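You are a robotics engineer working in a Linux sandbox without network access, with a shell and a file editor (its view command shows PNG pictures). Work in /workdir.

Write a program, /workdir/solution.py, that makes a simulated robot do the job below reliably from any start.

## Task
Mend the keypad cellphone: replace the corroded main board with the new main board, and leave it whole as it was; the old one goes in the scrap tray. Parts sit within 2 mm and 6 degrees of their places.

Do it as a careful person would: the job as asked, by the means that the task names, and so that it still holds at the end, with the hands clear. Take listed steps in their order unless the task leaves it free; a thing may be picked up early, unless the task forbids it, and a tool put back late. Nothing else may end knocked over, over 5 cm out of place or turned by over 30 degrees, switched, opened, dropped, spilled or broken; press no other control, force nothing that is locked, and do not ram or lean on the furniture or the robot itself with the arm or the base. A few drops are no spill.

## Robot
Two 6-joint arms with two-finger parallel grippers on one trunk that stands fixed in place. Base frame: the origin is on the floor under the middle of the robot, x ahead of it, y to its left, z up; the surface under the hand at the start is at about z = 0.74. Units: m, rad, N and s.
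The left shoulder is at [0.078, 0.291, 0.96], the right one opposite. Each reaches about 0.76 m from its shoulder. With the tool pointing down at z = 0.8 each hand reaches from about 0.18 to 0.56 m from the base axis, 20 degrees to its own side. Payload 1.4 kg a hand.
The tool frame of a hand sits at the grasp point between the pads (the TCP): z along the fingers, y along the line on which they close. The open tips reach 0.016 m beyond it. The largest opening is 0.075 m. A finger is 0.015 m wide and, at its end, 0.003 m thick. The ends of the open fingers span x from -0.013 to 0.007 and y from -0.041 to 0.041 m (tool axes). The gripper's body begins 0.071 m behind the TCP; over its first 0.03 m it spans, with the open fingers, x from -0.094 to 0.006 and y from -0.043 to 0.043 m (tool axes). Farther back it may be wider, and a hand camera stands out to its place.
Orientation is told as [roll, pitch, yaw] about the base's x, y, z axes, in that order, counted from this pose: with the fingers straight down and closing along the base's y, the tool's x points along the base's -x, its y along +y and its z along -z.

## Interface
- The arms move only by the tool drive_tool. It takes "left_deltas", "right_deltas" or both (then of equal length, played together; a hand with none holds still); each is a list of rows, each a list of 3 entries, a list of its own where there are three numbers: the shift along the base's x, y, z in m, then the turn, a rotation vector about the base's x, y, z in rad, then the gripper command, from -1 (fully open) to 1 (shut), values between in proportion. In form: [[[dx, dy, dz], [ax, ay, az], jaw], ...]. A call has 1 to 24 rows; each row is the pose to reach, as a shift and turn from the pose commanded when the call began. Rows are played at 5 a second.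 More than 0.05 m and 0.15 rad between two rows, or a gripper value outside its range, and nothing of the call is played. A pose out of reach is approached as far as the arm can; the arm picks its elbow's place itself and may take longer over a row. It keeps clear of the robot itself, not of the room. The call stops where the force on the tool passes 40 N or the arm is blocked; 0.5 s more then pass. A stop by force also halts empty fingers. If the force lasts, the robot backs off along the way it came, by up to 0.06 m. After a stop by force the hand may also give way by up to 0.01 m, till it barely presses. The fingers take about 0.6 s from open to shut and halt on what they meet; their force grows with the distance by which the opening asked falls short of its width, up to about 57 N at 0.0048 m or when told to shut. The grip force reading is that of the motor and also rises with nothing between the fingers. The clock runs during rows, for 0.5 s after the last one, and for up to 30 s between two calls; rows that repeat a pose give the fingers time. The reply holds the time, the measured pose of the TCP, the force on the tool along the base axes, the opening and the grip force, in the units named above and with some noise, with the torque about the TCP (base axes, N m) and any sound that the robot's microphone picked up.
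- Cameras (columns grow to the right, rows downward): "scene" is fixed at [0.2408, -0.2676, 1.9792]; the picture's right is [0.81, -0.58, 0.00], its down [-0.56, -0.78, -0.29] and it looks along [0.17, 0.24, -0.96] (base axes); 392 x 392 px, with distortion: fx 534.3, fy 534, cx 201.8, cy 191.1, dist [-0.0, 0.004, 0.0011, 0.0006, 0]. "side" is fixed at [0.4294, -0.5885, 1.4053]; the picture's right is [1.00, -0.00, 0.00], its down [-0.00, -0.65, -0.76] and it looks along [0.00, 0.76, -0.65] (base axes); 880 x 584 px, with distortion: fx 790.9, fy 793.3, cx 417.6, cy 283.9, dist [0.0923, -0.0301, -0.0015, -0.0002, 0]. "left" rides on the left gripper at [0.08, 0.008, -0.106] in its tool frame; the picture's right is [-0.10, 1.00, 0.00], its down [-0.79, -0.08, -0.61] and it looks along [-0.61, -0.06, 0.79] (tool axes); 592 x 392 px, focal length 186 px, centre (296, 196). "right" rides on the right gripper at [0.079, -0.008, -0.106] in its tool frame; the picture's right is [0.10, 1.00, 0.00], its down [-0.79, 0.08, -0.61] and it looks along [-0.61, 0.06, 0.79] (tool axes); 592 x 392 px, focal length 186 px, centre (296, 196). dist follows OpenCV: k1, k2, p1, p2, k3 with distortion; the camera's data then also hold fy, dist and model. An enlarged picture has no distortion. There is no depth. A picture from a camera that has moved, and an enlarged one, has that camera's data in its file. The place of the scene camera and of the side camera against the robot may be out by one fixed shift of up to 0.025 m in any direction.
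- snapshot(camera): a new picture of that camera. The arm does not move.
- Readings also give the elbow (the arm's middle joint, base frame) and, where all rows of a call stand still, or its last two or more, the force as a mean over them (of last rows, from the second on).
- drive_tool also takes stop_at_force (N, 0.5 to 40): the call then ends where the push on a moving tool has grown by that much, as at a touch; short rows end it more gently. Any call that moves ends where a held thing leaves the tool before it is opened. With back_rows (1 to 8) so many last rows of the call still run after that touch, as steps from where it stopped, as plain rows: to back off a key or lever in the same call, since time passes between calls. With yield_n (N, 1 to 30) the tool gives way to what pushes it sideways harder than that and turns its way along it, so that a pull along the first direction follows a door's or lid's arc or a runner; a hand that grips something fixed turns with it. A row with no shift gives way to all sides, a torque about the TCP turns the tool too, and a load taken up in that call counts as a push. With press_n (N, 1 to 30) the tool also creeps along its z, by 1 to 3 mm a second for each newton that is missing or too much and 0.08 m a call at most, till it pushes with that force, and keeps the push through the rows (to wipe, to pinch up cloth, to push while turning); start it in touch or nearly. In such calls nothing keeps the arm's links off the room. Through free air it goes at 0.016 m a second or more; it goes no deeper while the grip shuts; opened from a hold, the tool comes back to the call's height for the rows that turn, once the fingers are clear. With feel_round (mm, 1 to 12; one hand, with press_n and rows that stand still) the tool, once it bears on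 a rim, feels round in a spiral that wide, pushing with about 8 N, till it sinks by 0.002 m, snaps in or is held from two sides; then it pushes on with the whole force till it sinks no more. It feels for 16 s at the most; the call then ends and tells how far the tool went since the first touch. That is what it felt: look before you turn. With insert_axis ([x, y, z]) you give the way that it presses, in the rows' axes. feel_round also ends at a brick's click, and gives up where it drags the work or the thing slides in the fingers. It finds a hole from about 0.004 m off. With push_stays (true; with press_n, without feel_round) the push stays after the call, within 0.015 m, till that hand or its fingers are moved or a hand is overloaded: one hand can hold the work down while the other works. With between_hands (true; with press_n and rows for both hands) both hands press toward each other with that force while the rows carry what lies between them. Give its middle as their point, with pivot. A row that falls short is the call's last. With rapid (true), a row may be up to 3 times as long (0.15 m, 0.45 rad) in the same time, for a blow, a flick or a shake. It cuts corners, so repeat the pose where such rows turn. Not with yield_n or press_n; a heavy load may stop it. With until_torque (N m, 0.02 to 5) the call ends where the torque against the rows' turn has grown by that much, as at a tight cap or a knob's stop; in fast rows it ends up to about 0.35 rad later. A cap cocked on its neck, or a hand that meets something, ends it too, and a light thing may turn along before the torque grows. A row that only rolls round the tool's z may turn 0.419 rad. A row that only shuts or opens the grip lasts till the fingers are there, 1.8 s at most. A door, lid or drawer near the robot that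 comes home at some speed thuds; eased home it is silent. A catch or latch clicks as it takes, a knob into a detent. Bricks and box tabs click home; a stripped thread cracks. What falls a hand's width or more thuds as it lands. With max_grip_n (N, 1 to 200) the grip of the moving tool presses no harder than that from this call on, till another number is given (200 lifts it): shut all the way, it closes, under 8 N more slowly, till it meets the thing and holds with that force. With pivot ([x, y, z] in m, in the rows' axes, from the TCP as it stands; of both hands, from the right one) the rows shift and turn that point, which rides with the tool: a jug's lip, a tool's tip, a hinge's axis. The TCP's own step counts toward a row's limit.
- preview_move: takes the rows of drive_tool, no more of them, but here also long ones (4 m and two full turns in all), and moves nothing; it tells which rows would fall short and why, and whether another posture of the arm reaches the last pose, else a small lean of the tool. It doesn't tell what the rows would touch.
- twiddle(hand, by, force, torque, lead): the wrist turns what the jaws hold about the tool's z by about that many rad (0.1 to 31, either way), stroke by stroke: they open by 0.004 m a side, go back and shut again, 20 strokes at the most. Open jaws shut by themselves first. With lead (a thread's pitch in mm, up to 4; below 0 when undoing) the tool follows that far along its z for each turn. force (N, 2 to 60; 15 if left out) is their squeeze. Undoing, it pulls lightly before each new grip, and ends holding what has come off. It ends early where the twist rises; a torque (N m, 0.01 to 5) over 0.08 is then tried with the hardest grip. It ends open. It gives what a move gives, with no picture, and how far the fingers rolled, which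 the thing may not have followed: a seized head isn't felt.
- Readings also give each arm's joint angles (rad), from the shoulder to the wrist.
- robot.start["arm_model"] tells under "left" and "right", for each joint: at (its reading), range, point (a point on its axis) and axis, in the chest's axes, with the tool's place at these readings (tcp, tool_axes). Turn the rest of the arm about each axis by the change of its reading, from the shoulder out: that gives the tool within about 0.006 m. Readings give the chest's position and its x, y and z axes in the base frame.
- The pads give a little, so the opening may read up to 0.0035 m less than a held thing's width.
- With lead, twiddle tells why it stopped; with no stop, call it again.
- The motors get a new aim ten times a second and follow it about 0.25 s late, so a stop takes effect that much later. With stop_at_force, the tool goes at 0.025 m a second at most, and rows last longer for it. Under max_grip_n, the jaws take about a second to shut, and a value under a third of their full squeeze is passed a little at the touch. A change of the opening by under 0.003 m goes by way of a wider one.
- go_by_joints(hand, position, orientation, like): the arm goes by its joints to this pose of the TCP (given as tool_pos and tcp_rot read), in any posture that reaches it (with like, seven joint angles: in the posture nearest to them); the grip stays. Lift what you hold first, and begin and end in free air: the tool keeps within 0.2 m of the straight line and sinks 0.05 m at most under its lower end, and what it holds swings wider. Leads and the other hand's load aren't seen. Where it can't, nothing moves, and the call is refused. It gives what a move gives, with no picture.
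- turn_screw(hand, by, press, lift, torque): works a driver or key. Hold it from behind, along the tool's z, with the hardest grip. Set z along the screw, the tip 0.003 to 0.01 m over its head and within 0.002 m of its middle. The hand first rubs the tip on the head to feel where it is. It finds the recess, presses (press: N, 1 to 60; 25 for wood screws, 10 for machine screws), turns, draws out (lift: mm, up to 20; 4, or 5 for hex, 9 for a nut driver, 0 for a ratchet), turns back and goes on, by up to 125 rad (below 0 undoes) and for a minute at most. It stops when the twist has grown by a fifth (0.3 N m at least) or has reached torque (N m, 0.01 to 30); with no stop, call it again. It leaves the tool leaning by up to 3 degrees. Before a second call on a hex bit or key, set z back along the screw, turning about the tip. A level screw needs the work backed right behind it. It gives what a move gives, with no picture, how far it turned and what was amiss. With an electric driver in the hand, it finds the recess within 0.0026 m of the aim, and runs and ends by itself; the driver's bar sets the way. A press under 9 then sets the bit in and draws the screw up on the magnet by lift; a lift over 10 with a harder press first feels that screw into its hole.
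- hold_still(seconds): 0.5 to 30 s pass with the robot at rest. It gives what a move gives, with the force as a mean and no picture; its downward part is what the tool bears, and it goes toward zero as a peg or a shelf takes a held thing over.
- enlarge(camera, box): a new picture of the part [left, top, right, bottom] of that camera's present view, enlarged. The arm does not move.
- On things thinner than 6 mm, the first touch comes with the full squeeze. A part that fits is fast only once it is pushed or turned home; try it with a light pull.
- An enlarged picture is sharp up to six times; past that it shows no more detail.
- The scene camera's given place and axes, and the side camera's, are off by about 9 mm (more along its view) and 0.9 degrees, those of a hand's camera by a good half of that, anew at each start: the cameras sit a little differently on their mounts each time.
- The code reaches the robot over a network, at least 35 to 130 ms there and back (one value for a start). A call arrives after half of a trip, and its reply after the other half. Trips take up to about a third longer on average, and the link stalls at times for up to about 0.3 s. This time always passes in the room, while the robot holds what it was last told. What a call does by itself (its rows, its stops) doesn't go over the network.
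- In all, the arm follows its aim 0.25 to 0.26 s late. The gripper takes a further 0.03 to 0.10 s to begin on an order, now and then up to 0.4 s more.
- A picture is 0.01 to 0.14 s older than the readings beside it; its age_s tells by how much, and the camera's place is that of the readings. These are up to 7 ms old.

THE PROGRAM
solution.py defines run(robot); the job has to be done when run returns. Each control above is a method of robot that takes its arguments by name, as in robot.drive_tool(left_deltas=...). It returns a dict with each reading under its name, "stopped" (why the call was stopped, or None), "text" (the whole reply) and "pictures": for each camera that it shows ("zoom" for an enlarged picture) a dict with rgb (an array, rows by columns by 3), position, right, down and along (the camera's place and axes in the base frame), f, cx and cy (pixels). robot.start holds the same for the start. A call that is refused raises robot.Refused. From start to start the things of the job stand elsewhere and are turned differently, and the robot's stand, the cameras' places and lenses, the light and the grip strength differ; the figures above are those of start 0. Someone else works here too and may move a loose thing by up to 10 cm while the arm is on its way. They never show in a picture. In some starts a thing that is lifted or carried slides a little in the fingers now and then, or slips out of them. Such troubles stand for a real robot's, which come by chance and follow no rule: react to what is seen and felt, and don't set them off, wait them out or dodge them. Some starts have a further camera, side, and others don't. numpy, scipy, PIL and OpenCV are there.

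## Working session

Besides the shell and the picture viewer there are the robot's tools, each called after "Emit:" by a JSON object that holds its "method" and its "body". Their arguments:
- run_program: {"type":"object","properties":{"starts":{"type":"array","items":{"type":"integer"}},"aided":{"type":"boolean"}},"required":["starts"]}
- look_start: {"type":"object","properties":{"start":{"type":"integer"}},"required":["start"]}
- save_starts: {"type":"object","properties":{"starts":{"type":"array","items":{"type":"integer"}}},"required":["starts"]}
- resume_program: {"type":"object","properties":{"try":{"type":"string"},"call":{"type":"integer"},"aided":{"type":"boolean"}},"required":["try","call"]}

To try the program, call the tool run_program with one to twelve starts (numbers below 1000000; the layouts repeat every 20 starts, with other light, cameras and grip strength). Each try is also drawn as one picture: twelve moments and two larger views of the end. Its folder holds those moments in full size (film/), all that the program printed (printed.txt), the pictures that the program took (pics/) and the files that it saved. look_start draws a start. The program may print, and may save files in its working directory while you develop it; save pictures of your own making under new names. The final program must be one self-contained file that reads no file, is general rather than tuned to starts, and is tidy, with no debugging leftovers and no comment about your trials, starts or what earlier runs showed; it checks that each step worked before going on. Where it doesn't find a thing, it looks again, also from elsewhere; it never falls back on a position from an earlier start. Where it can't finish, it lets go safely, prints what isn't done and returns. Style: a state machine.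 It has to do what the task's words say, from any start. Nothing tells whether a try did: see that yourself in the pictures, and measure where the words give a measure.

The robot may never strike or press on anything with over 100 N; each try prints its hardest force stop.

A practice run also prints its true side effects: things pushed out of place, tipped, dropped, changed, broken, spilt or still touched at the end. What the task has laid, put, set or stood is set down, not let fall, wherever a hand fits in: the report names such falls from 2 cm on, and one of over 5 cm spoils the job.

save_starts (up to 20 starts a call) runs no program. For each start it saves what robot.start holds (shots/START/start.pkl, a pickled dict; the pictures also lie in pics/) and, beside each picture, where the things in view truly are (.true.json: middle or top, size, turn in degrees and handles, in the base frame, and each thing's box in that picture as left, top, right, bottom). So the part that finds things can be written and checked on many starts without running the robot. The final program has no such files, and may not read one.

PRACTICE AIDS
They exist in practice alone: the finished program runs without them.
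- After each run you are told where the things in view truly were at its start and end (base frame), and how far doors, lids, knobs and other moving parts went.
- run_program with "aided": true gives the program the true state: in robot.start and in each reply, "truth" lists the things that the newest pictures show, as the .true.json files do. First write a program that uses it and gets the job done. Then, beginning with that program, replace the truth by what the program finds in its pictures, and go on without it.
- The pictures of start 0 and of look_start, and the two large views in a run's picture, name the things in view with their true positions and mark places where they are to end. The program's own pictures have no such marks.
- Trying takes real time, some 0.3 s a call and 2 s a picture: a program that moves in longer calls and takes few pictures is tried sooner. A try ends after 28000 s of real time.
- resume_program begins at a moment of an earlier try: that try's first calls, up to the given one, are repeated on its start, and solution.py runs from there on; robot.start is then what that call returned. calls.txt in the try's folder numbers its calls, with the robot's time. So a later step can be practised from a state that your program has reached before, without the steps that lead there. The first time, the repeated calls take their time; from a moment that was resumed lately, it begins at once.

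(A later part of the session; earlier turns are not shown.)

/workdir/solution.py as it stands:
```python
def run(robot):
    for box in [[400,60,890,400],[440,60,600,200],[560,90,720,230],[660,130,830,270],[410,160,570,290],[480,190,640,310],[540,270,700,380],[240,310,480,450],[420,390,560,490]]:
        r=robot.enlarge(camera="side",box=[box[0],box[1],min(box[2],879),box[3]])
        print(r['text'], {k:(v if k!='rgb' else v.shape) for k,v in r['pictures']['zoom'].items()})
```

```bash
cd /workdir/dev; cat > lib0.py <<'E'
import numpy as np, cv2, time, pickle, json
from scipy.spatial.transform import Rotation as Rot
def rv(v): return Rot.from_rotvec(v).as_matrix()
def lg(R): return Rot.from_matrix(R).as_rotvec()
DOWN=np.diag([-1.,1,-1])
np.set_printoptions(precision=4,suppress=True,linewidth=200)
def ori(yaw,pitch=0,roll=0):
    return rv([0,0,np.radians(yaw)])@rv([np.radians(roll),0,0])@rv([0,-np.radians(pitch),0])@DOWN
U=np.array([.70711,-.70711,0]);V=np.array([.70711,.70711,0]);Z=np.array([0,0,1.])
class Bot:
    def __init__(s,robot):
        s.r=robot; s.last=robot.start; s.jaw={h:1-2*min(1,robot.start[h+'_grip_width']/0.075) for h in('left','right')}; s.n=0; s.truth={}
        s.take(robot.start)
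    def take(s,r):
        for t in r.get('truth',[]) or []:
            if isinstance(t,dict): s.truth[t['name']]=t
        if 'left_tool_pos' in r: s.last=r
        return r
    def pose(s,h):
        return np.array(s.last[h+'_tool_pos']),Rot.from_euler('xyz',s.last[h+'_tcp_rot']).as_matrix()@DOWN
    def show(s,h,tag=''):
        l=s.last
        print(f"{tag} t={l['time_s']} p={np.array(l[h+'_tool_pos'])} r={np.degrees(l[h+'_tcp_rot']).round(2)} F={l[h+'_contact_force']} M={l[h+'_moment']} w={l[h+'_grip_width']} gf={l[h+'_finger_force']} stop={l['stopped']}", [x for x in l['text'].split('\n') if not x.startswith(('left_','right_','time_s','chest'))])
    def delta(s,h,dp,dr=(0,0,0),jaw=None,step=0.03,astep=0.12,hold=0,**kw):
        dp=np.array(dp,float);dr=np.array(dr,float)
        if jaw is not None: s.jaw[h]=jaw
        n=int(max(1,np.ceil(np.linalg.norm(dp)/step),np.ceil(np.linalg.norm(dr)/astep)))
        k=int(np.ceil(n/(24-hold))); n=int(np.ceil(n/k))
        for _ in range(k):
            rows=[[(dp/k*(i+1)/n).tolist(),(dr/k*(i+1)/n).tolist(),s.jaw[h]] for i in range(n)]
            rows+=[rows[-1]]*hold
            r=s.take(s.r.drive_tool(**{h+'_deltas':rows},**kw))
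            if r['stopped']: break
        return r
    def goto(s,h,p,R=None,it=1,**kw):
        for i in range(it):
            p0,R0=s.pose(h)
            r=s.delta(h,np.array(p)-p0,lg(R@R0.T) if R is not None else (0,0,0),**kw)
        return r
    def width(s,h,w,n=3,**kw):
        return s.delta(h,[0,0,0],jaw=1-2*w/0.075,hold=n-1,**kw)
    def snap(s,c): return s.take(s.r.snapshot(camera=c))['pictures'][c]
    def zoom(s,c,box): return s.take(s.r.enlarge(camera=c,box=[int(b) for b in box]))['pictures']['zoom']
    def zoom_at(s,pic,c,P,half):
        d=np.array(P)-pic['position']; z=d@pic['along']
        x=pic['cx']+pic['f']*(d@pic['right'])/z; y=pic['cy']+pic['f']*(d@pic['down'])/z
        H,W=pic['rgb'].shape[:2]; hx=pic['f']*half/z; hy=hx*H/W
        return s.zoom(c,[max(0,x-hx),max(0,y-hy),min(W,x+hx),min(H,y+hy)])
E
cat > mk.sh <<'E'
#!/bin/bash
cat /workdir/dev/lib0.py /workdir/dev/$1 > /workdir/solution.py
E
chmod +x mk.sh
cat > e1.py <<'E'
def run(robot):
    b=Bot(robot)
    print(robot.start['truth'])
    P=np.array(b.truth['front shell']['centre'])
    t=time.time()
    r=b.goto('left',[P[0],P[1],0.90],ori(45)); b.show('left'); print(r['text'],r.keys(),list(r['pictures']) if 'pictures' in r else None,time.time()-t)
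    for i in range(3):
        b.goto('left',[P[0],P[1],0.90],ori(45)); b.show('left')
    t=time.time()
    pic=b.snap('left'); print(time.time()-t)
    z=b.zoom_at(pic,'left',P,0.09); print(time.time()-t, z['rgb'].shape)
    side=b.snap('side')
    for i in range(3):
        b.goto('left',[P[0],P[1],0.82],ori(45)); b.show('left')
    pic=b.snap('left')
    z=b.zoom_at(pic,'left',P,0.09)
    b.zoom_at(side,'side',P+[0,0,0.04],0.15)
    b.width('left',0.03); b.show('left')
    b.snap('left')
    b.width('left',0.0); b.show('left')
    b.snap('left')
    b.zoom_at(side,'side',P+[0,0,0.04],0.15)
    print(b.truth)
E
./mk.sh e1.py
```

```text
(no output)
```

Emit:
{"method": "run_program", "body": {"starts": [12], "aided": true}}

```text
start 12: the program ran to its end; ended at 11 s after 18 calls; force stops 0; side effects: none; picture: runs/003_start12/film.png
truly, at the start (base frame, m): new main board middle [0.598, -0.015, 0.76], turned -45.0 degrees; front shell middle [0.503, 0.08, 0.771], turned -45.0 degrees; orange back cover middle [0.503, 0.08, 0.78], turned -45.0 degrees; scrap top [0.683, -0.1, 0.752], turned -45.0 degrees; phone holder middle [0.503, 0.08, 0.758], turned -45.0 degrees; repair board middle [0.489, 0.066, 0.748], turned -45.0 degrees; repair leaflet middle [0.671, 0.249, 0.873], turned -42.0 degrees; scrap tray middle [0.683, -0.1, 0.76], turned -45.0 degrees
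truly, at the end (base frame, m): new main board middle [0.598, -0.015, 0.76], turned -45.0 degrees; front shell middle [0.503, 0.08, 0.771], turned -45.0 degrees; orange back cover middle [0.503, 0.08, 0.78], turned -45.0 degrees; scrap top [0.683, -0.1, 0.752], turned -45.0 degrees; phone holder middle [0.503, 0.08, 0.758], turned -45.0 degrees; repair board middle [0.489, 0.066, 0.748], turned -45.0 degrees; repair leaflet middle [0.671, 0.249, 0.873], turned -42.0 degrees; scrap tray middle [0.683, -0.1, 0.76], turned -45.0 degrees
4.3, 1.8, -2.3] M=[-0.14, -0.2, -0.03] w=0.0749 gf=0.1 stop=None ['left hand out of reach, approached as far as the arm can: row 1 (row 1: joint 4 at its end (1 is at the shoulder); short by 0.011 m and 0.052 rad)', "left joints allow a turn about the tool's z of: [0.0, -0.873]"]
1.3301610946655273
2.7776613235473633 (392, 592, 3)
 t=5.9 p=[0.496  0.0822 0.8229] r=[ 1.49  0.69 44.92] F=[1.6, -0.1, 2.3] M=[0.01, 0.04, -0.05] w=0.0749 gf=0.1 stop=None ["left joints allow a turn about the tool's z of: [0.349, -0.873]"]
 t=6.7 p=[0.5021 0.0806 0.8191] r=[ 0.52  0.23 45.21] F=[-10.0, 3.8, 0.0] M=[-0.03, -0.05, -0.02] w=0.0749 gf=0.1 stop=None ["left joints allow a turn about the tool's z of: [0.349, -0.873]"]
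 t=7.5 p=[0.5022 0.0811 0.8141] r=[ 0.4   0.23 45.21] F=[3.7, -1.0, 0.1] M=[0.02, 0.01, 0.04] w=0.0749 gf=0.1 stop=None ["left joints allow a turn about the tool's z of: [0.524, -0.873]"]
 t=9.7 p=[0.5013 0.081  0.8114] r=[ 0.52  0.11 45.32] F=[1.2, 0.3, -1.0] M=[0.04, 0.02, 0.01] w=0.0295 gf=0.1 stop=None ["left joints allow a turn about the tool's z of: [0.524, -0.873]"]
 t=11.1 p=[0.5024 0.0805 0.815 ] r=[ 0.23  0.   45.03] F=[-1.1, -0.1, -1.1] M=[-0.03, -0.02, 0.04] w=0.0 gf=42.3 stop=None ["left joints allow a turn about the tool's z of: [0.524, -0.873]"]
{'new main board': {'name': 'new main board', 'centre': [0.598, -0.015, 0.76], 'size': [0.045, 0.117, 0.008], 'yaw': -45.0, 'tilt': 0, 'foot_top_z': [0.756, 0.764]}, 'front shell': {'name': 'front shell', 'centre': [0.503, 0.08, 0.771], 'size': [0.054, 0.126, 0.013], 'yaw': -45.0, 'tilt': 0, 'foot_top_z': [0.764, 0.777]}, 'orange back cover': {'name': 'orange back cover', 'centre': [0.503, 0.08, 0.78], 'size': [0.054, 0.126, 0.015], 'yaw': -45.0, 'tilt': 0, 'foot_top_z': [0.772, 0.787]}, 'scrap': {'name': 'scrap', 'top': [0.683, -0.1, 0.752], 'size': [0.094, 0.159], 'yaw': -45.0}, 'phone holder': {'name': 'phone holder', 'centre': [0.503, 0.08, 0.758], 'size': [0.1, 0.17, 0.021], 'yaw': -45.0, 'tilt': 0, 'foot_top_z': [0.748, 0.769]}, 'repair board': {'name': 'repair board', 'centre': [0.489, 0.066, 0.748], 'size': [0.66, 0.27, 0.016], 'yaw': -45.0, 'tilt': 0, 'foot_top_z': [0.74, 0.756]}, 'repair leaflet': {'name': 'repair leaflet', 'centre': [0.671, 0.249, 0.873], 'size': [0.42, 0.193, 0.265], 'yaw': -42.0, 'tilt': 0, 'foot_top_z': [0.74, 1.005]}, 'scrap tray': {'name': 'scrap tray', 'centre': [0.683, -0.1, 0.76], 'size': [0.1, 0.165, 0.025], 'yaw': -45.0, 'tilt': 0, 'foot_top_z': [0.748, 0.773]}}
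```

```bash
cd /workdir; d=$(ls -d runs/* | tail -1); cat $d/printed.txt; cat $d/calls.txt; ls $d/pics
```

```text
[{'name': 'new main board', 'centre': [0.598, -0.015, 0.76], 'size': [0.045, 0.117, 0.008], 'yaw': -45.0, 'tilt': 0, 'foot_top_z': [0.756, 0.764]}, {'name': 'front shell', 'centre': [0.503, 0.08, 0.771], 'size': [0.054, 0.126, 0.013], 'yaw': -45.0, 'tilt': 0, 'foot_top_z': [0.764, 0.777]}, {'name': 'orange back cover', 'centre': [0.503, 0.08, 0.78], 'size': [0.054, 0.126, 0.015], 'yaw': -45.0, 'tilt': 0, 'foot_top_z': [0.772, 0.787]}, {'name': 'scrap', 'top': [0.683, -0.1, 0.752], 'size': [0.094, 0.159], 'yaw': -45.0}, {'name': 'phone holder', 'centre': [0.503, 0.08, 0.758], 'size': [0.1, 0.17, 0.021], 'yaw': -45.0, 'tilt': 0, 'foot_top_z': [0.748, 0.769]}, {'name': 'repair board', 'centre': [0.489, 0.066, 0.748], 'size': [0.66, 0.27, 0.016], 'yaw': -45.0, 'tilt': 0, 'foot_top_z': [0.74, 0.756]}, {'name': 'repair leaflet', 'centre': [0.671, 0.249, 0.873], 'size': [0.42, 0.193, 0.265], 'yaw': -42.0, 'tilt': 0, 'foot_top_z': [0.74, 1.005]}, {'name': 'scrap tray', 'centre': [0.683, -0.1, 0.76], 'size': [0.1, 0.165, 0.025], 'yaw': -45.0, 'tilt': 0, 'foot_top_z': [0.748, 0.773]}]
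 t=2.1 p=[0.493  0.0892 0.905 ] r=[-1.72 -0.4  40.79] F=[-12.3, 5.6, -3.3] M=[-0.1, -0.23, -0.05] w=0.0749 gf=0.0 stop=None ['left hand out of reach, approached as far as the arm can: row 7 (row 7: joint 4 at its end (1 is at the shoulder); short by 0.02 m and 0.07 rad)', "left joints allow a turn about the tool's z of: [0.0, -0.873]"]
time_s: 2.1
left_tool_pos: [0.493, 0.0892, 0.905]
left_tcp_rot: [-0.03, -0.007, 0.712]
left_contact_force: [-12.3, 5.6, -3.3]
left_moment: [-0.1, -0.23, -0.05]
left_grip_width: 0.0749
left_finger_force: 0.0
left_joint angles: [0.37, 1.03, 0.0, 0.583, 1.501, 1.564, 1.082]
left_elbow: [0.2874, 0.2129, 1.0939]
left hand out of reach, approached as far as the arm can: row 7 (row 7: joint 4 at its end (1 is at the shoulder); short by 0.02 m and 0.07 rad)
right_tool_pos: [0.3044, -0.1356, 0.9652]
right_tcp_rot: [0.004, 0.003, 0.003]
right_contact_force: [-0.3, 0.1, 0.5]
right_moment: [0.03, 0.0, -0.01]
right_grip_width: 0.075
right_finger_force: 0.0
right_joint angles: [0.517, 0.23, 0.0, 1.627, 1.286, 1.567, 0.513]
right_elbow: [0.1304, -0.2583, 1.2162]
left joints allow a turn about the tool's z of: [0.0, -0.873]
chest position: [0.0, -0.0002, 0.96]
chest axes: [[1.0, 0.0, 0.0], [0.0, 1.0, 0.0], [0.0, 0.0, 1.0]] dict_keys(['stopped', 'text', 'time_s', 'left_tool_pos', 'left_tcp_rot', 'left_contact_force', 'left_moment', 'left_grip_width', 'left_finger_force', 'left_joint angles', 'left_elbow', 'left hand out of reach, approached as far as the arm can', 'right_tool_pos', 'right_tcp_rot', 'right_contact_force', 'right_moment', 'right_grip_width', 'right_finger_force', 'right_joint angles', 'right_elbow', "left joints allow a turn about the tool's z of", 'chest position', 'chest axes', 'truth', 'pictures']) [] 2.2716498374938965
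 t=2.9 p=[0.4931 0.0876 0.9052] r=[-1.72 -0.69 41.31] F=[-4.4, 2.3, -1.6] M=[-0.09, -0.15, -0.03] w=0.0749 gf=0.1 stop=None ['left hand out of reach, approached as far as the arm can: row 1 (row 1: joint 4 at its end (1 is at the shoulder); short by 0.013 m and 0.07 rad)', "left joints allow a turn about the tool's z of: [0.0, -0.873]"]
 t=3.6 p=[0.4948 0.0864 0.9046] r=[-1.78 -0.69 42.11] F=[-5.5, 3.1, -0.9] M=[-0.04, -0.15, -0.06] w=0.0749 gf=0.1 stop=None ['left hand out of reach, approached as far as the arm can: row 1 (row 1: joint 4 at its end (1 is at the shoulder); short by 0.012 m and 0.052 rad)', "left joints allow a turn about the tool's z of: [0.0, -0.873]"]
 t=4.4 p=[0.4972 0.0853 0.9028] r=[-2.12 -0.8  42.51] F=[-4.3, 1.8, -2.3] M=[-0.14, -0.2, -0.03] w=0.0749 gf=0.1 stop=None ['left hand out of reach, approached as far as the arm can: row 1 (row 1: joint 4 at its end (1 is at the shoulder); short by 0.011 m and 0.052 rad)', "left joints allow a turn about the tool's z of: [0.0, -0.873]"]
1.3301610946655273
2.7776613235473633 (392, 592, 3)
 t=5.9 p=[0.496  0.0822 0.8229] r=[ 1.49  0.69 44.92] F=[1.6, -0.1, 2.3] M=[0.01, 0.04, -0.05] w=0.0749 gf=0.1 stop=None ["left joints allow a turn about the tool's z of: [0.349, -0.873]"]
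 t=6.7 p=[0.5021 0.0806 0.8191] r=[ 0.52  0.23 45.21] F=[-10.0, 3.8, 0.0] M=[-0.03, -0.05, -0.02] w=0.0749 gf=0.1 stop=None ["left joints allow a turn about the tool's z of: [0.349, -0.873]"]
 t=7.5 p=[0.5022 0.0811 0.8141] r=[ 0.4   0.23 45.21] F=[3.7, -1.0, 0.1] M=[0.02, 0.01, 0.04] w=0.0749 gf=0.1 stop=None ["left joints allow a turn about the tool's z of: [0.524, -0.873]"]
 t=9.7 p=[0.5013 0.081  0.8114] r=[ 0.52  0.11 45.32] F=[1.2, 0.3, -1.0] M=[0.04, 0.02, 0.01] w=0.0295 gf=0.1 stop=None ["left joints allow a turn about the tool's z of: [0.524, -0.873]"]
 t=11.1 p=[0.5024 0.0805 0.815 ] r=[ 0.23  0.   45.03] F=[-1.1, -0.1, -1.1] M=[-0.03, -0.02, 0.04] w=0.0 gf=42.3 stop=None ["left joints allow a turn about the tool's z of: [0.524, -0.873]"]
{'new main board': {'name': 'new main board', 'centre': [0.598, -0.015, 0.76], 'size': [0.045, 0.117, 0.008], 'yaw': -45.0, 'tilt': 0, 'foot_top_z': [0.756, 0.764]}, 'front shell': {'name': 'front shell', 'centre': [0.503, 0.08, 0.771], 'size': [0.054, 0.126, 0.013], 'yaw': -45.0, 'tilt': 0, 'foot_top_z': [0.764, 0.777]}, 'orange back cover': {'name': 'orange back cover', 'centre': [0.503, 0.08, 0.78], 'size': [0.054, 0.126, 0.015], 'yaw': -45.0, 'tilt': 0, 'foot_top_z': [0.772, 0.787]}, 'scrap': {'name': 'scrap', 'top': [0.683, -0.1, 0.752], 'size': [0.094, 0.159], 'yaw': -45.0}, 'phone holder': {'name': 'phone holder', 'centre': [0.503, 0.08, 0.758], 'size': [0.1, 0.17, 0.021], 'yaw': -45.0, 'tilt': 0, 'foot_top_z': [0.748, 0.769]}, 'repair board': {'name': 'repair board', 'centre': [0.489, 0.066, 0.748], 'size': [0.66, 0.27, 0.016], 'yaw': -45.0, 'tilt': 0, 'foot_top_z': [0.74, 0.756]}, 'repair leaflet': {'name': 'repair leaflet', 'centre': [0.671, 0.249, 0.873], 'size': [0.42, 0.193, 0.265], 'yaw': -42.0, 'tilt': 0, 'foot_top_z':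 [0.74, 1.005]}, 'scrap tray': {'name': 'scrap tray', 'centre': [0.683, -0.1, 0.76], 'size': [0.1, 0.165, 0.025], 'yaw': -45.0, 'tilt': 0, 'foot_top_z': [0.748, 0.773]}}
1 2.1 s drive_tool
2 2.9 s drive_tool
3 3.6 s drive_tool
4 4.4 s drive_tool
5 4.5 s snapshot
6 4.5 s enlarge
7 4.7 s snapshot
8 5.9 s drive_tool
9 6.7 s drive_tool
10 7.5 s drive_tool
11 7.5 s snapshot
12 7.6 s enlarge
13 7.7 s enlarge
14 9.7 s drive_tool
15 9.7 s snapshot
16 11.1 s drive_tool
17 11.2 s snapshot
18 11.2 s enlarge
000_left.json
000_left.png
000_right.json
000_right.png
000_scene.json
000_scene.png
000_side.json
000_side.png
005_left.json
005_left.png
006_zoom.json
006_zoom.png
007_side.json
007_side.png
012_left.json
012_left.png
013_zoom.json
013_zoom.png
014_zoom.json
014_zoom.png
016_left.json
016_left.png
019_left.json
019_left.png
020_zoom.json
020_zoom.png
```

```bash
cd /workdir/dev; cat > mont.py <<'E'
import sys,glob,os
from PIL import Image,ImageDraw
# usage: mont.py run cols names...
run=sys.argv[1]
if run=='last': d=sorted(glob.glob('/workdir/runs/*'))[-1]
else: d=glob.glob(f'/workdir/runs/{int(run):03d}_*')[0]
cols=int(sys.argv[2]); fs=[]
allf=sorted(glob.glob(d+'/pics/*.png'))
for n in sys.argv[3:]:
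    if n=='all': fs+=[f for f in allf if '/000_' not in f]
    elif '-' in n and n[0].isdigit():
        a,b=map(int,n.split('-')); fs+=[f for f in allf if a<=int(os.path.basename(f)[:3])<=b]
    elif n.isdigit(): fs+=glob.glob(d+f'/pics/{int(n):03d}_*.png')
    else: fs+=sorted(glob.glob(d+'/'+n))
w,h=int(os.environ.get('W',592)),int(os.environ.get('H',392))
rows=(len(fs)+cols-1)//cols
M=Image.new('RGB',(cols*w,rows*h))
for i,f in enumerate(fs):
    im=Image.open(f).convert('RGB'); s=min(w/im.width,h/im.height); im=im.resize((int(im.width*s),int(im.height*s)),Image.LANCZOS)
    ImageDraw.Draw(im).text((3,3),os.path.basename(f),fill=(255,255,0))
    M.paste(im,((i%cols)*w,(i//cols)*h))
M.save('/workdir/pics/m.png'); print(M.size)
E
python3 mont.py last 3 all
```

```text
(1776, 1176)
```

View /workdir/pics/m.png

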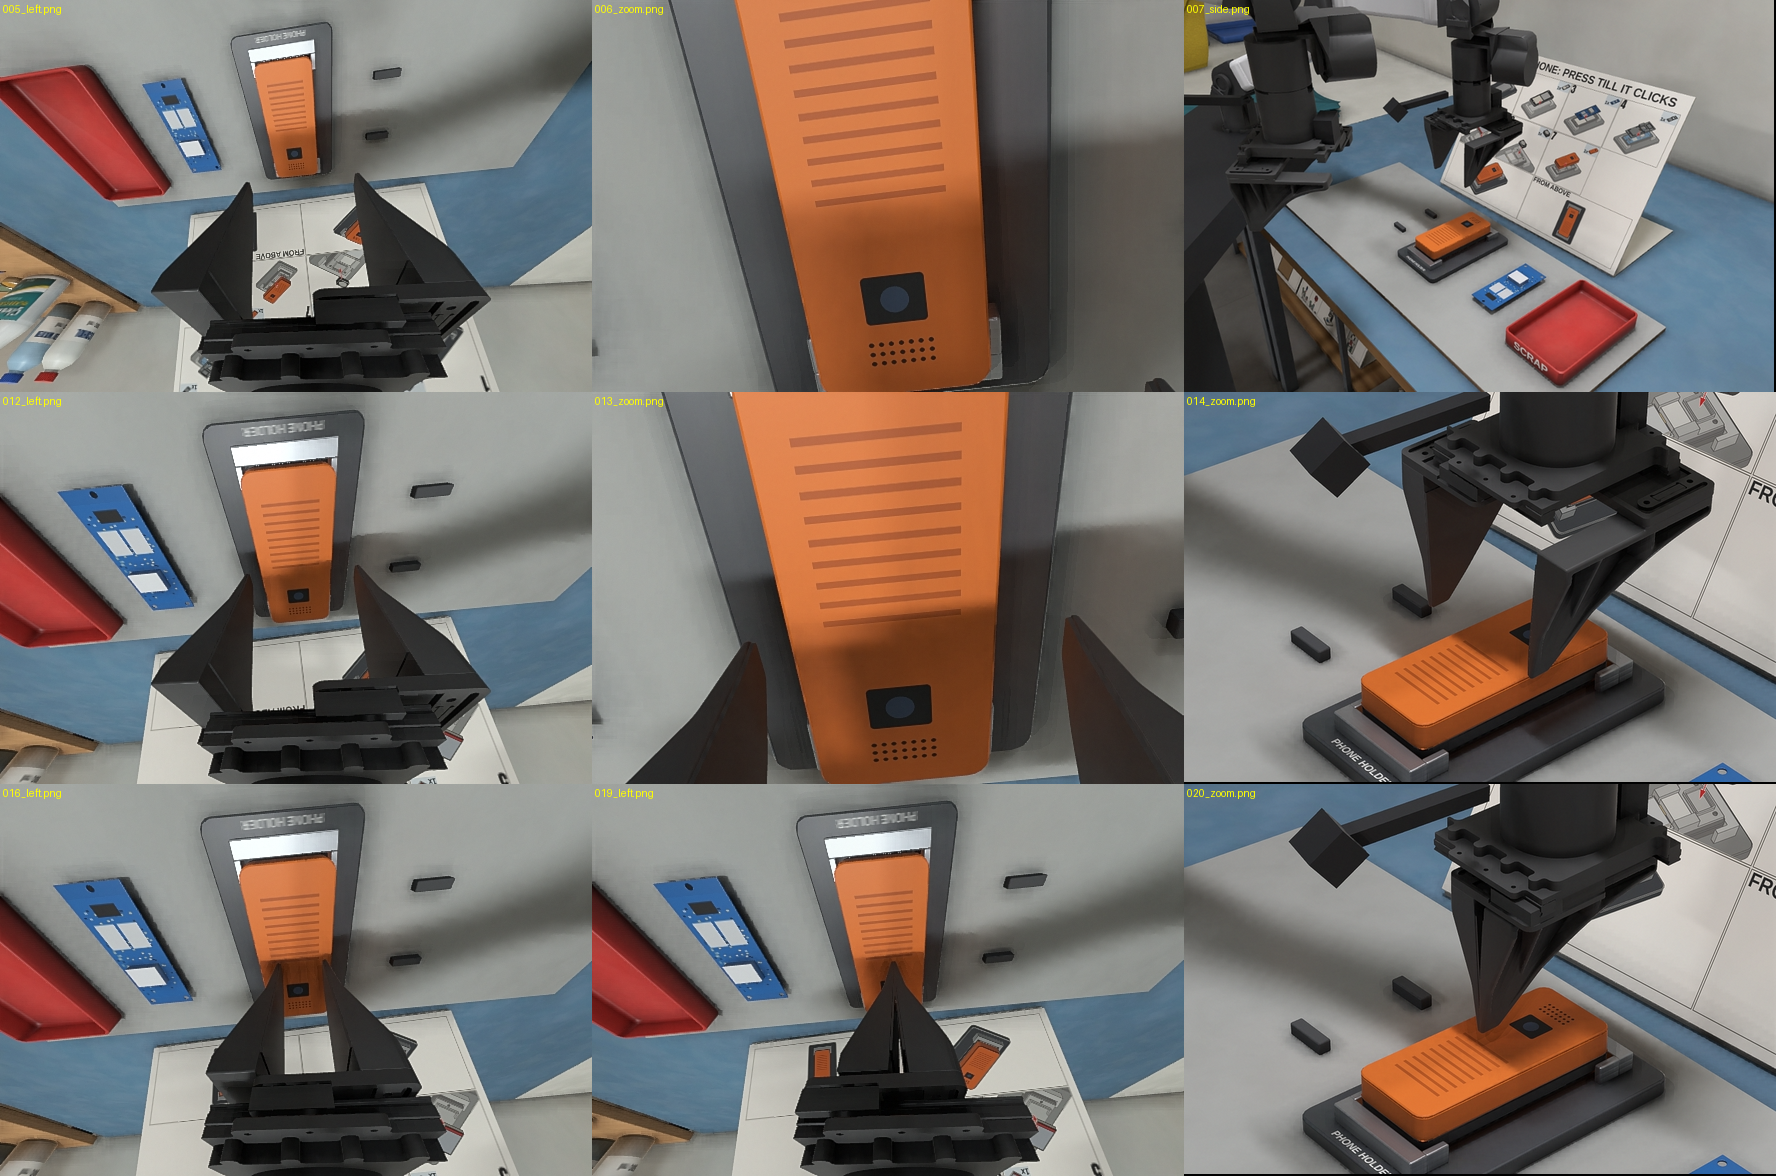

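```bash
cd /workdir/dev; cat > e2.py <<'E'
def run(robot):
    b=Bot(robot); h='left'
    P=np.array(b.truth['front shell']['centre'])
    cmd,_=b.pose(h); 
    def d(dp,tag='',**kw):
        nonlocal cmd
        dp=np.array(dp,float)
        cmd=cmd+dp
        b.delta(h,dp,**kw); rep(tag+str((dp*1000).round(1)))
    def rep(tag):
        l=b.last;p,R=b.pose(h)
        print(f"{tag:24s} t={l['time_s']:.1f} p={((p-T)*1000).round(1)} err={((p-cmd)*1000).round(1)} r={np.degrees(l[h+'_tcp_rot']).round(2)} F={l[h+'_contact_force']} q={l[h+'_joint angles']}")
    T=np.array([P[0],P[1],0.83])
    d(T-cmd,dr=[0,0,np.radians(45)])
    for i in range(3):
        b.take(robot.hold_still(seconds=1)); rep('hold')
    for i in range(4): d([0,0,0])
    d([0,0,0],'long',hold=10)
    d([0,0,0],'long',hold=10)
    for ax in range(3):
        for sg in (1,-1):
            for i in range(5):
                e=np.zeros(3);e[ax]=0.001*sg
                d(e)
    for ax in range(3):
        for sg in (1,-1):
            for i in range(2):
                e=np.zeros(3);e[ax]=0.005*sg
                d(e,'h5 ',hold=5)
    d([0,0,0.02],'slow',step=0.001)
    d([0,0,-0.02],'slow',step=0.001)
    d([0,0,0.02],'saf',stop_at_force=10)
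    d([0,0,-0.02],'saf',stop_at_force=10)
E
./mk.sh e2.py
```

```text
(no output)
```

Emit:
{"method": "run_program", "body": {"starts": [0], "aided": true}}

```text
start 0: the program ran to its end; ended at 73 s after 56 calls; force stops 0; side effects: none; picture: runs/004_start0/film.png
truly, at the start (base frame, m): new main board middle [0.528, -0.015, 0.76], turned -45.0 degrees; front shell middle [0.432, 0.08, 0.771], turned -45.0 degrees; orange back cover middle [0.432, 0.08, 0.78], turned -45.0 degrees; scrap top [0.571, -0.101, 0.752], turned 133.0 degrees; phone holder middle [0.432, 0.08, 0.758], turned -45.0 degrees; repair board middle [0.418, 0.066, 0.748], turned -45.0 degrees; scrap tray middle [0.571, -0.101, 0.76], turned 133.0 degrees; repair leaflet middle [0.599, 0.252, 0.873], turned -45.0 degrees
truly, at the end (base frame, m): new main board middle [0.528, -0.015, 0.76], turned -45.0 degrees; front shell middle [0.432, 0.08, 0.771], turned -45.0 degrees; orange back cover middle [0.432, 0.08, 0.78], turned -45.0 degrees; scrap top [0.571, -0.101, 0.752], turned 133.0 degrees; phone holder middle [0.432, 0.08, 0.758], turned -45.0 degrees; repair board middle [0.418, 0.066, 0.748], turned -45.0 degrees; repair leaflet middle [0.599, 0.252, 0.873], turned -45.0 degrees; scrap tray middle [0.571, -0.101, 0.76], turned 133.0 degrees
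4.98] F=[-2.3, 0.1, -0.5] q=[0.436, 0.791, 0.0, 1.314, 1.035, 1.574, 1.222]
h5 [5. 0. 0.]            t=43.1 p=[ 9.7 -1.4  0.9] err=[-0.3 -1.4  0.9] r=[ 0.   -0.29 44.98] F=[-2.0, 0.6, 0.0] q=[0.433, 0.813, 0.0, 1.279, 1.047, 1.574, 1.218]
h5 [-5.  0.  0.]         t=44.9 p=[ 3.2  0.5 -3.5] err=[-1.8  0.5 -3.5] r=[ 0.8   0.   44.92] F=[1.7, -0.9, 0.2] q=[0.436, 0.806, 0.0, 1.309, 1.038, 1.574, 1.22]
h5 [-5.  0.  0.]         t=46.7 p=[-0.4  1.1 -2.3] err=[-0.4  1.1 -2.3] r=[ 0.69  0.   44.92] F=[2.4, -0.5, 0.0] q=[0.438, 0.789, 0.0, 1.337, 1.026, 1.574, 1.222]
h5 [0. 5. 0.]            t=48.5 p=[-1.3  4.3 -3. ] err=[-1.3 -0.7 -3. ] r=[ 0.8   0.11 45.03] F=[1.9, -1.2, 0.4] q=[0.431, 0.784, 0.0, 1.351, 1.023, 1.574, 1.216]
h5 [0. 5. 0.]            t=50.3 p=[-1.2  9.  -2.4] err=[-1.2 -1.  -2.4] r=[ 0.69  0.   44.98] F=[1.4, -2.3, -1.0] q=[0.422, 0.773, 0.0, 1.367, 1.014, 1.574, 1.208]
h5 [ 0. -5.  0.]         t=52.1 p=[-1.3  6.8 -1.9] err=[-1.3  1.8 -1.9] r=[ 0.63  0.   44.98] F=[-1.3, 1.0, 0.0] q=[0.428, 0.773, 0.0, 1.363, 1.016, 1.574, 1.213]
h5 [ 0. -5.  0.]         t=53.9 p=[0.2 0.7 1.6] err=[0.2 0.7 1.6] r=[ 0.   -0.23 44.92] F=[-1.8, 1.4, 0.2] q=[0.438, 0.775, 0.0, 1.344, 1.021, 1.574, 1.222]
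h5 [0. 0. 5.]            t=55.7 p=[-0.3  0.7  4.2] err=[-0.3  0.7 -0.8] r=[ 0.29 -0.06 44.86] F=[-1.2, 1.2, -0.7] q=[0.438, 0.775, 0.0, 1.335, 1.037, 1.574, 1.222]
h5 [0. 0. 5.]            t=57.7 p=[-0.3  1.   7.4] err=[-0.3  1.  -2.6] r=[ 0.52  0.   44.92] F=[-0.4, -0.1, 0.4] q=[0.438, 0.775, 0.0, 1.323, 1.054, 1.574, 1.222]
h5 [ 0.  0. -5.]         t=59.5 p=[0.9 0.1 6.5] err=[0.9 0.1 1.5] r=[ 0.11 -0.23 44.92] F=[0.8, 0.0, 0.6] q=[0.438, 0.775, 0.0, 1.325, 1.042, 1.574, 1.222]
h5 [ 0.  0. -5.]         t=61.3 p=[0.5 0.  3.2] err=[0.5 0.  3.2] r=[ 0.11 -0.23 44.92] F=[-0.3, 0.3, -0.3] q=[0.44, 0.775, 0.0, 1.337, 1.028, 1.574, 1.223]
slow[ 0.  0. 20.]        t=65.9 p=[-0.2  2.  15.7] err=[-0.2  2.  -4.3] r=[ 0.69  0.   45.21] F=[-5.3, 1.9, -0.9] q=[0.435, 0.766, 0.0, 1.304, 1.084, 1.574, 1.223]
slow[  0.   0. -20.]     t=70.5 p=[ 1.1 -0.2  3.5] err=[ 1.1 -0.2  3.5] r=[ 0.   -0.23 45.03] F=[-1.2, 0.0, 0.4] q=[0.44, 0.777, 0.0, 1.333, 1.03, 1.574, 1.223]
saf[ 0.  0. 20.]         t=71.9 p=[-1.3  1.  14.5] err=[-1.3  1.  -5.5] r=[ 0.8   0.06 44.98] F=[0.3, 0.0, -1.9] q=[0.438, 0.766, 0.0, 1.306, 1.082, 1.574, 1.223]
saf[  0.   0. -20.]      t=73.3 p=[ 0.6 -0.4  2.3] err=[ 0.6 -0.4  2.3] r=[-0.11 -0.29 44.98] F=[0.8, 0.8, 1.0] q=[0.44, 0.775, 0.0, 1.34, 1.023, 1.574, 1.225]
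```

```bash
cd /workdir; d=$(ls -d runs/* | tail -1); cat $d/printed.txt
```

```text
[ 134.1  -72.2 -136. ]   t=2.1 p=[-1.6  0.7  1.3] err=[-1.6  0.7  1.3] r=[ 0.4  -0.11 44.69] F=[-8.5, 3.2, -0.3] q=[0.44, 0.775, 0.0, 1.346, 1.026, 1.574, 1.22]
hold                     t=3.6 p=[-1.2  0.5  1.7] err=[-1.2  0.5  1.7] r=[ 0.29 -0.11 44.58] F=[-1.4, 0.9, -0.2] q=[0.44, 0.775, 0.0, 1.346, 1.025, 1.574, 1.218]
hold                     t=5.2 p=[-1.1  0.5  1.7] err=[-1.1  0.5  1.7] r=[ 0.29 -0.11 44.58] F=[-2.0, -0.2, -0.2] q=[0.44, 0.775, 0.0, 1.346, 1.025, 1.574, 1.218]
hold                     t=6.8 p=[-1.1  0.5  1.7] err=[-1.1  0.5  1.7] r=[ 0.29 -0.11 44.58] F=[-1.7, 1.7, 0.5] q=[0.44, 0.775, 0.0, 1.346, 1.025, 1.574, 1.218]
[0. 0. 0.]               t=7.6 p=[-1.   0.4  1.5] err=[-1.   0.4  1.5] r=[ 0.29 -0.11 44.75] F=[-1.5, 0.7, 0.4] q=[0.44, 0.775, 0.0, 1.344, 1.025, 1.574, 1.218]
[0. 0. 0.]               t=8.4 p=[-1.   0.4  1.5] err=[-1.   0.4  1.5] r=[ 0.29 -0.11 44.75] F=[-2.3, 1.1, -0.2] q=[0.44, 0.775, 0.0, 1.344, 1.025, 1.574, 1.218]
[0. 0. 0.]               t=9.2 p=[-1.   0.5  1.5] err=[-1.   0.5  1.5] r=[ 0.29 -0.11 44.75] F=[-2.7, 0.4, 0.8] q=[0.44, 0.775, 0.0, 1.344, 1.025, 1.574, 1.218]
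[0. 0. 0.]               t=10.0 p=[-0.9  0.5  1.5] err=[-0.9  0.5  1.5] r=[ 0.29 -0.11 44.75] F=[-2.5, 1.3, 0.6] q=[0.44, 0.775, 0.0, 1.344, 1.025, 1.574, 1.218]
long[0. 0. 0.]           t=12.8 p=[-0.9  0.5  1.5] err=[-0.9  0.5  1.5] r=[ 0.23 -0.11 44.75] F=[-1.9, 0.8, 0.0] q=[0.44, 0.775, 0.0, 1.344, 1.025, 1.574, 1.22]
long[0. 0. 0.]           t=15.6 p=[-0.8  0.5  1.5] err=[-0.8  0.5  1.5] r=[ 0.23 -0.23 44.75] F=[-2.8, 0.3, -0.2] q=[0.44, 0.775, 0.0, 1.344, 1.025, 1.574, 1.22]
[1. 0. 0.]               t=16.4 p=[0.9 0.3 0.7] err=[-0.1  0.3  0.7] r=[ 0.23 -0.23 44.75] F=[-2.4, 1.1, -0.7] q=[0.438, 0.782, 0.0, 1.335, 1.026, 1.574, 1.218]
[1. 0. 0.]               t=17.2 p=[ 2.  -0.1  1. ] err=[ 0.  -0.1  1. ] r=[ 0.11 -0.23 44.69] F=[-8.3, 3.8, -0.4] q=[0.438, 0.785, 0.0, 1.328, 1.028, 1.574, 1.218]
[1. 0. 0.]               t=18.0 p=[ 3.6 -0.9  1.2] err=[ 0.6 -0.9  1.2] r=[ 0.   -0.23 44.69] F=[1.8, -0.3, -0.2] q=[0.438, 0.789, 0.0, 1.321, 1.03, 1.574, 1.22]
[1. 0. 0.]               t=18.8 p=[ 3.7 -0.7  0.7] err=[-0.3 -0.7  0.7] r=[ 0.11 -0.23 44.81] F=[-2.9, 1.1, 0.4] q=[0.438, 0.792, 0.0, 1.319, 1.03, 1.574, 1.22]
[1. 0. 0.]               t=19.6 p=[ 4.4 -0.4  1.2] err=[-0.6 -0.4  1.2] r=[ 0.   -0.23 44.81] F=[-2.9, 0.5, -0.6] q=[0.436, 0.792, 0.0, 1.316, 1.033, 1.574, 1.218]
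[-1.  0.  0.]            t=20.4 p=[ 4.3 -0.5  1. ] err=[ 0.3 -0.5  1. ] r=[ 0.   -0.23 44.81] F=[-2.1, 0.1, 0.5] q=[0.436, 0.792, 0.0, 1.316, 1.031, 1.574, 1.218]
[-1.  0.  0.]            t=21.2 p=[ 2.7 -1.1  0.4] err=[-0.3 -1.1  0.4] r=[ 0.11 -0.23 44.69] F=[1.1, -0.4, -0.5] q=[0.44, 0.791, 0.0, 1.321, 1.03, 1.574, 1.22]
[-1.  0.  0.]            t=22.0 p=[ 2.2 -1.8  0. ] err=[ 0.2 -1.8  0. ] r=[ 0.23 -0.23 44.58] F=[2.8, -0.7, 1.1] q=[0.442, 0.791, 0.0, 1.321, 1.03, 1.574, 1.22]
[-1.  0.  0.]            t=22.8 p=[ 1.3  0.  -1.2] err=[ 0.3  0.  -1.2] r=[ 0.4  -0.11 44.81] F=[1.4, -1.3, -0.2] q=[0.438, 0.791, 0.0, 1.328, 1.03, 1.574, 1.22]
[-1.  0.  0.]            t=23.6 p=[ 1.1 -0.1 -1.2] err=[ 1.1 -0.1 -1.2] r=[ 0.52 -0.11 44.81] F=[1.7, -0.3, -0.4] q=[0.438, 0.791, 0.0, 1.328, 1.03, 1.574, 1.22]
[0. 1. 0.]               t=24.4 p=[-0.5  0.8 -2.4] err=[-0.5 -0.2 -2.4] r=[ 0.69  0.   44.81] F=[2.6, -0.8, 0.0] q=[0.438, 0.789, 0.0, 1.337, 1.026, 1.574, 1.22]
[0. 1. 0.]               t=25.2 p=[-1.3  1.7 -2.9] err=[-1.3 -0.3 -2.9] r=[ 0.69  0.   44.81] F=[1.6, -0.8, 0.0] q=[0.438, 0.785, 0.0, 1.344, 1.025, 1.574, 1.22]
[0. 1. 0.]               t=26.0 p=[-1.1  2.  -2.8] err=[-1.1 -1.  -2.8] r=[ 0.69  0.   44.92] F=[2.4, -1.0, 0.3] q=[0.436, 0.785, 0.0, 1.344, 1.025, 1.574, 1.22]
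[0. 1. 0.]               t=26.8 p=[-1.5  2.8 -2.5] err=[-1.5 -1.2 -2.5] r=[ 0.69  0.   44.92] F=[2.6, -1.9, -0.2] q=[0.435, 0.782, 0.0, 1.349, 1.023, 1.574, 1.22]
[0. 1. 0.]               t=27.6 p=[-1.8  4.3 -3.5] err=[-1.8 -0.7 -3.5] r=[ 0.8   0.   44.98] F=[-2.1, 0.9, -1.0] q=[0.433, 0.782, 0.0, 1.354, 1.019, 1.574, 1.218]
[ 0. -1.  0.]            t=28.4 p=[-1.9  4.1 -3.1] err=[-1.9  0.1 -3.1] r=[ 0.8   0.   44.98] F=[-1.0, -0.7, -1.3] q=[0.433, 0.782, 0.0, 1.353, 1.021, 1.574, 1.218]
[ 0. -1.  0.]            t=29.2 p=[-0.5  2.8 -1.7] err=[-0.5 -0.2 -1.7] r=[ 0.63  0.   44.86] F=[-1.4, 0.3, -0.2] q=[0.435, 0.782, 0.0, 1.346, 1.023, 1.574, 1.218]
[ 0. -1.  0.]            t=29.9 p=[-1.2  1.5 -1.1] err=[-1.2 -0.5 -1.1] r=[ 0.52  0.   44.81] F=[4.3, -1.3, -2.3] q=[0.438, 0.78, 0.0, 1.346, 1.023, 1.574, 1.22]
[ 0. -1.  0.]            t=30.8 p=[-0.9  2.  -1.4] err=[-0.9  1.  -1.4] r=[ 0.52  0.   44.92] F=[-0.6, -0.4, -0.8] q=[0.436, 0.782, 0.0, 1.346, 1.023, 1.574, 1.22]
[ 0. -1.  0.]            t=31.6 p=[-1.   1.4 -1.5] err=[-1.   1.4 -1.5] r=[ 0.52  0.   44.92] F=[-4.7, 3.2, -0.2] q=[0.438, 0.782, 0.0, 1.346, 1.023, 1.574, 1.222]
[0. 0. 1.]               t=32.4 p=[-0.2  1.  -0.6] err=[-0.2  1.  -1.6] r=[ 0.4  -0.11 44.92] F=[-1.4, 0.7, -0.2] q=[0.438, 0.782, 0.0, 1.342, 1.025, 1.574, 1.222]
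[0. 0. 1.]               t=33.1 p=[0.9 0.6 1.3] err=[ 0.9  0.6 -0.7] r=[ 0.29 -0.11 44.92] F=[-1.1, 1.0, -0.2] q=[0.438, 0.782, 0.0, 1.333, 1.03, 1.574, 1.222]
[0. 0. 1.]               t=33.9 p=[0.1 1.  1.5] err=[ 0.1  1.  -1.5] r=[ 0.4  -0.11 44.92] F=[-0.6, 0.6, -0.9] q=[0.438, 0.782, 0.0, 1.333, 1.033, 1.574, 1.222]
[0. 0. 1.]               t=34.7 p=[-0.3  1.   1.7] err=[-0.3  1.  -2.3] r=[ 0.52 -0.11 44.92] F=[-0.5, 0.4, -1.0] q=[0.438, 0.782, 0.0, 1.333, 1.035, 1.574, 1.222]
[0. 0. 1.]               t=35.5 p=[-0.3  1.3  1.9] err=[-0.3  1.3 -3.1] r=[ 0.52  0.   44.92] F=[0.2, 0.7, -0.8] q=[0.438, 0.782, 0.0, 1.333, 1.035, 1.574, 1.222]
[ 0.  0. -1.]            t=36.3 p=[-0.3  1.1  1.8] err=[-0.3  1.1 -2.2] r=[ 0.52  0.   44.92] F=[0.2, 1.0, -1.0] q=[0.438, 0.782, 0.0, 1.333, 1.035, 1.574, 1.222]
[ 0.  0. -1.]            t=37.1 p=[-0.1  1.2  1.6] err=[-0.1  1.2 -1.4] r=[ 0.52 -0.11 44.92] F=[-0.7, -0.1, -0.6] q=[0.436, 0.782, 0.0, 1.333, 1.035, 1.574, 1.222]
[ 0.  0. -1.]            t=37.9 p=[-0.2  1.   1.7] err=[-0.2  1.  -0.3] r=[ 0.52 -0.11 44.92] F=[0.3, 0.5, -0.6] q=[0.438, 0.782, 0.0, 1.333, 1.035, 1.574, 1.222]
[ 0.  0. -1.]            t=38.7 p=[0.1 0.8 1.6] err=[0.1 0.8 0.6] r=[ 0.4  -0.11 44.92] F=[1.2, 0.4, 0.8] q=[0.438, 0.782, 0.0, 1.333, 1.033, 1.574, 1.222]
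[ 0.  0. -1.]            t=39.5 p=[0.5 0.5 1.5] err=[0.5 0.5 1.5] r=[ 0.29 -0.11 44.92] F=[0.1, 0.1, 0.5] q=[0.438, 0.782, 0.0, 1.333, 1.031, 1.574, 1.222]
h5 [5. 0. 0.]            t=41.3 p=[ 4.5 -0.3  1.9] err=[-0.5 -0.3  1.9] r=[ 0.   -0.17 44.98] F=[-2.3, 0.1, -0.5] q=[0.436, 0.791, 0.0, 1.314, 1.035, 1.574, 1.222]
h5 [5. 0. 0.]            t=43.1 p=[ 9.7 -1.4  0.9] err=[-0.3 -1.4  0.9] r=[ 0.   -0.29 44.98] F=[-2.0, 0.6, 0.0] q=[0.433, 0.813, 0.0, 1.279, 1.047, 1.574, 1.218]
h5 [-5.  0.  0.]         t=44.9 p=[ 3.2  0.5 -3.5] err=[-1.8  0.5 -3.5] r=[ 0.8   0.   44.92] F=[1.7, -0.9, 0.2] q=[0.436, 0.806, 0.0, 1.309, 1.038, 1.574, 1.22]
h5 [-5.  0.  0.]         t=46.7 p=[-0.4  1.1 -2.3] err=[-0.4  1.1 -2.3] r=[ 0.69  0.   44.92] F=[2.4, -0.5, 0.0] q=[0.438, 0.789, 0.0, 1.337, 1.026, 1.574, 1.222]
h5 [0. 5. 0.]            t=48.5 p=[-1.3  4.3 -3. ] err=[-1.3 -0.7 -3. ] r=[ 0.8   0.11 45.03] F=[1.9, -1.2, 0.4] q=[0.431, 0.784, 0.0, 1.351, 1.023, 1.574, 1.216]
h5 [0. 5. 0.]            t=50.3 p=[-1.2  9.  -2.4] err=[-1.2 -1.  -2.4] r=[ 0.69  0.   44.98] F=[1.4, -2.3, -1.0] q=[0.422, 0.773, 0.0, 1.367, 1.014, 1.574, 1.208]
h5 [ 0. -5.  0.]         t=52.1 p=[-1.3  6.8 -1.9] err=[-1.3  1.8 -1.9] r=[ 0.63  0.   44.98] F=[-1.3, 1.0, 0.0] q=[0.428, 0.773, 0.0, 1.363, 1.016, 1.574, 1.213]
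h5 [ 0. -5.  0.]         t=53.9 p=[0.2 0.7 1.6] err=[0.2 0.7 1.6] r=[ 0.   -0.23 44.92] F=[-1.8, 1.4, 0.2] q=[0.438, 0.775, 0.0, 1.344, 1.021, 1.574, 1.222]
h5 [0. 0. 5.]            t=55.7 p=[-0.3  0.7  4.2] err=[-0.3  0.7 -0.8] r=[ 0.29 -0.06 44.86] F=[-1.2, 1.2, -0.7] q=[0.438, 0.775, 0.0, 1.335, 1.037, 1.574, 1.222]
h5 [0. 0. 5.]            t=57.7 p=[-0.3  1.   7.4] err=[-0.3  1.  -2.6] r=[ 0.52  0.   44.92] F=[-0.4, -0.1, 0.4] q=[0.438, 0.775, 0.0, 1.323, 1.054, 1.574, 1.222]
h5 [ 0.  0. -5.]         t=59.5 p=[0.9 0.1 6.5] err=[0.9 0.1 1.5] r=[ 0.11 -0.23 44.92] F=[0.8, 0.0, 0.6] q=[0.438, 0.775, 0.0, 1.325, 1.042, 1.574, 1.222]
h5 [ 0.  0. -5.]         t=61.3 p=[0.5 0.  3.2] err=[0.5 0.  3.2] r=[ 0.11 -0.23 44.92] F=[-0.3, 0.3, -0.3] q=[0.44, 0.775, 0.0, 1.337, 1.028, 1.574, 1.223]
slow[ 0.  0. 20.]        t=65.9 p=[-0.2  2.  15.7] err=[-0.2  2.  -4.3] r=[ 0.69  0.   45.21] F=[-5.3, 1.9, -0.9] q=[0.435, 0.766, 0.0, 1.304, 1.084, 1.574, 1.223]
slow[  0.   0. -20.]     t=70.5 p=[ 1.1 -0.2  3.5] err=[ 1.1 -0.2  3.5] r=[ 0.   -0.23 45.03] F=[-1.2, 0.0, 0.4] q=[0.44, 0.777, 0.0, 1.333, 1.03, 1.574, 1.223]
saf[ 0.  0. 20.]         t=71.9 p=[-1.3  1.  14.5] err=[-1.3  1.  -5.5] r=[ 0.8   0.06 44.98] F=[0.3, 0.0, -1.9] q=[0.438, 0.766, 0.0, 1.306, 1.082, 1.574, 1.223]
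saf[  0.   0. -20.]      t=73.3 p=[ 0.6 -0.4  2.3] err=[ 0.6 -0.4  2.3] r=[-0.11 -0.29 44.98] F=[0.8, 0.8, 1.0] q=[0.44, 0.775, 0.0, 1.34, 1.023, 1.574, 1.225]
```

```bash
cd /workdir/dev
python3 - <<'E'
s=open('lib0.py').read()
s=s.replace('''[x for x in l['text'].split('\\n') if not x.startswith(('left_','right_','time_s','chest'))])''','''[x for x in l['text'].split('\\n') if not x.startswith(('left_','right_','time_s','chest')) and 'allow a turn' not in x])''')
open('lib0.py','w').write(s)
E
cat > e3.py <<'E'
def run(robot):
    b=Bot(robot); h='left'
    P=np.array(b.truth['front shell']['centre']); side=robot.start['pictures']['side']; scene=robot.start['pictures']['scene']
    b.goto('right',[0.25,-0.33,1.0],ori(0))
    b.goto(h,[P[0],P[1],0.83],ori(45),it=2); b.show(h)
    pic=b.snap(h)
    b.goto(h,[P[0],P[1],0.793],ori(45)); b.show(h)
    b.zoom_at(side,'side',P+[0,0,0.02],0.085)
    b.zoom_at(b.snap(h),h,P,0.08)
    b.width(h,0,max_grip_n=30); b.show(h)
    b.zoom_at(side,'side',P+[0,0,0.02],0.085)
    for i in range(5):
        b.delta(h,[0,0,0.006],step=0.002); b.show(h,'up')
    b.zoom_at(side,'side',P+[0,0,0.02],0.085)
    b.snap(h)
    print({k:(v.get('centre'),v['size']) for k,v in b.truth.items()})
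E
./mk.sh e3.py
```

```text
(no output)
```

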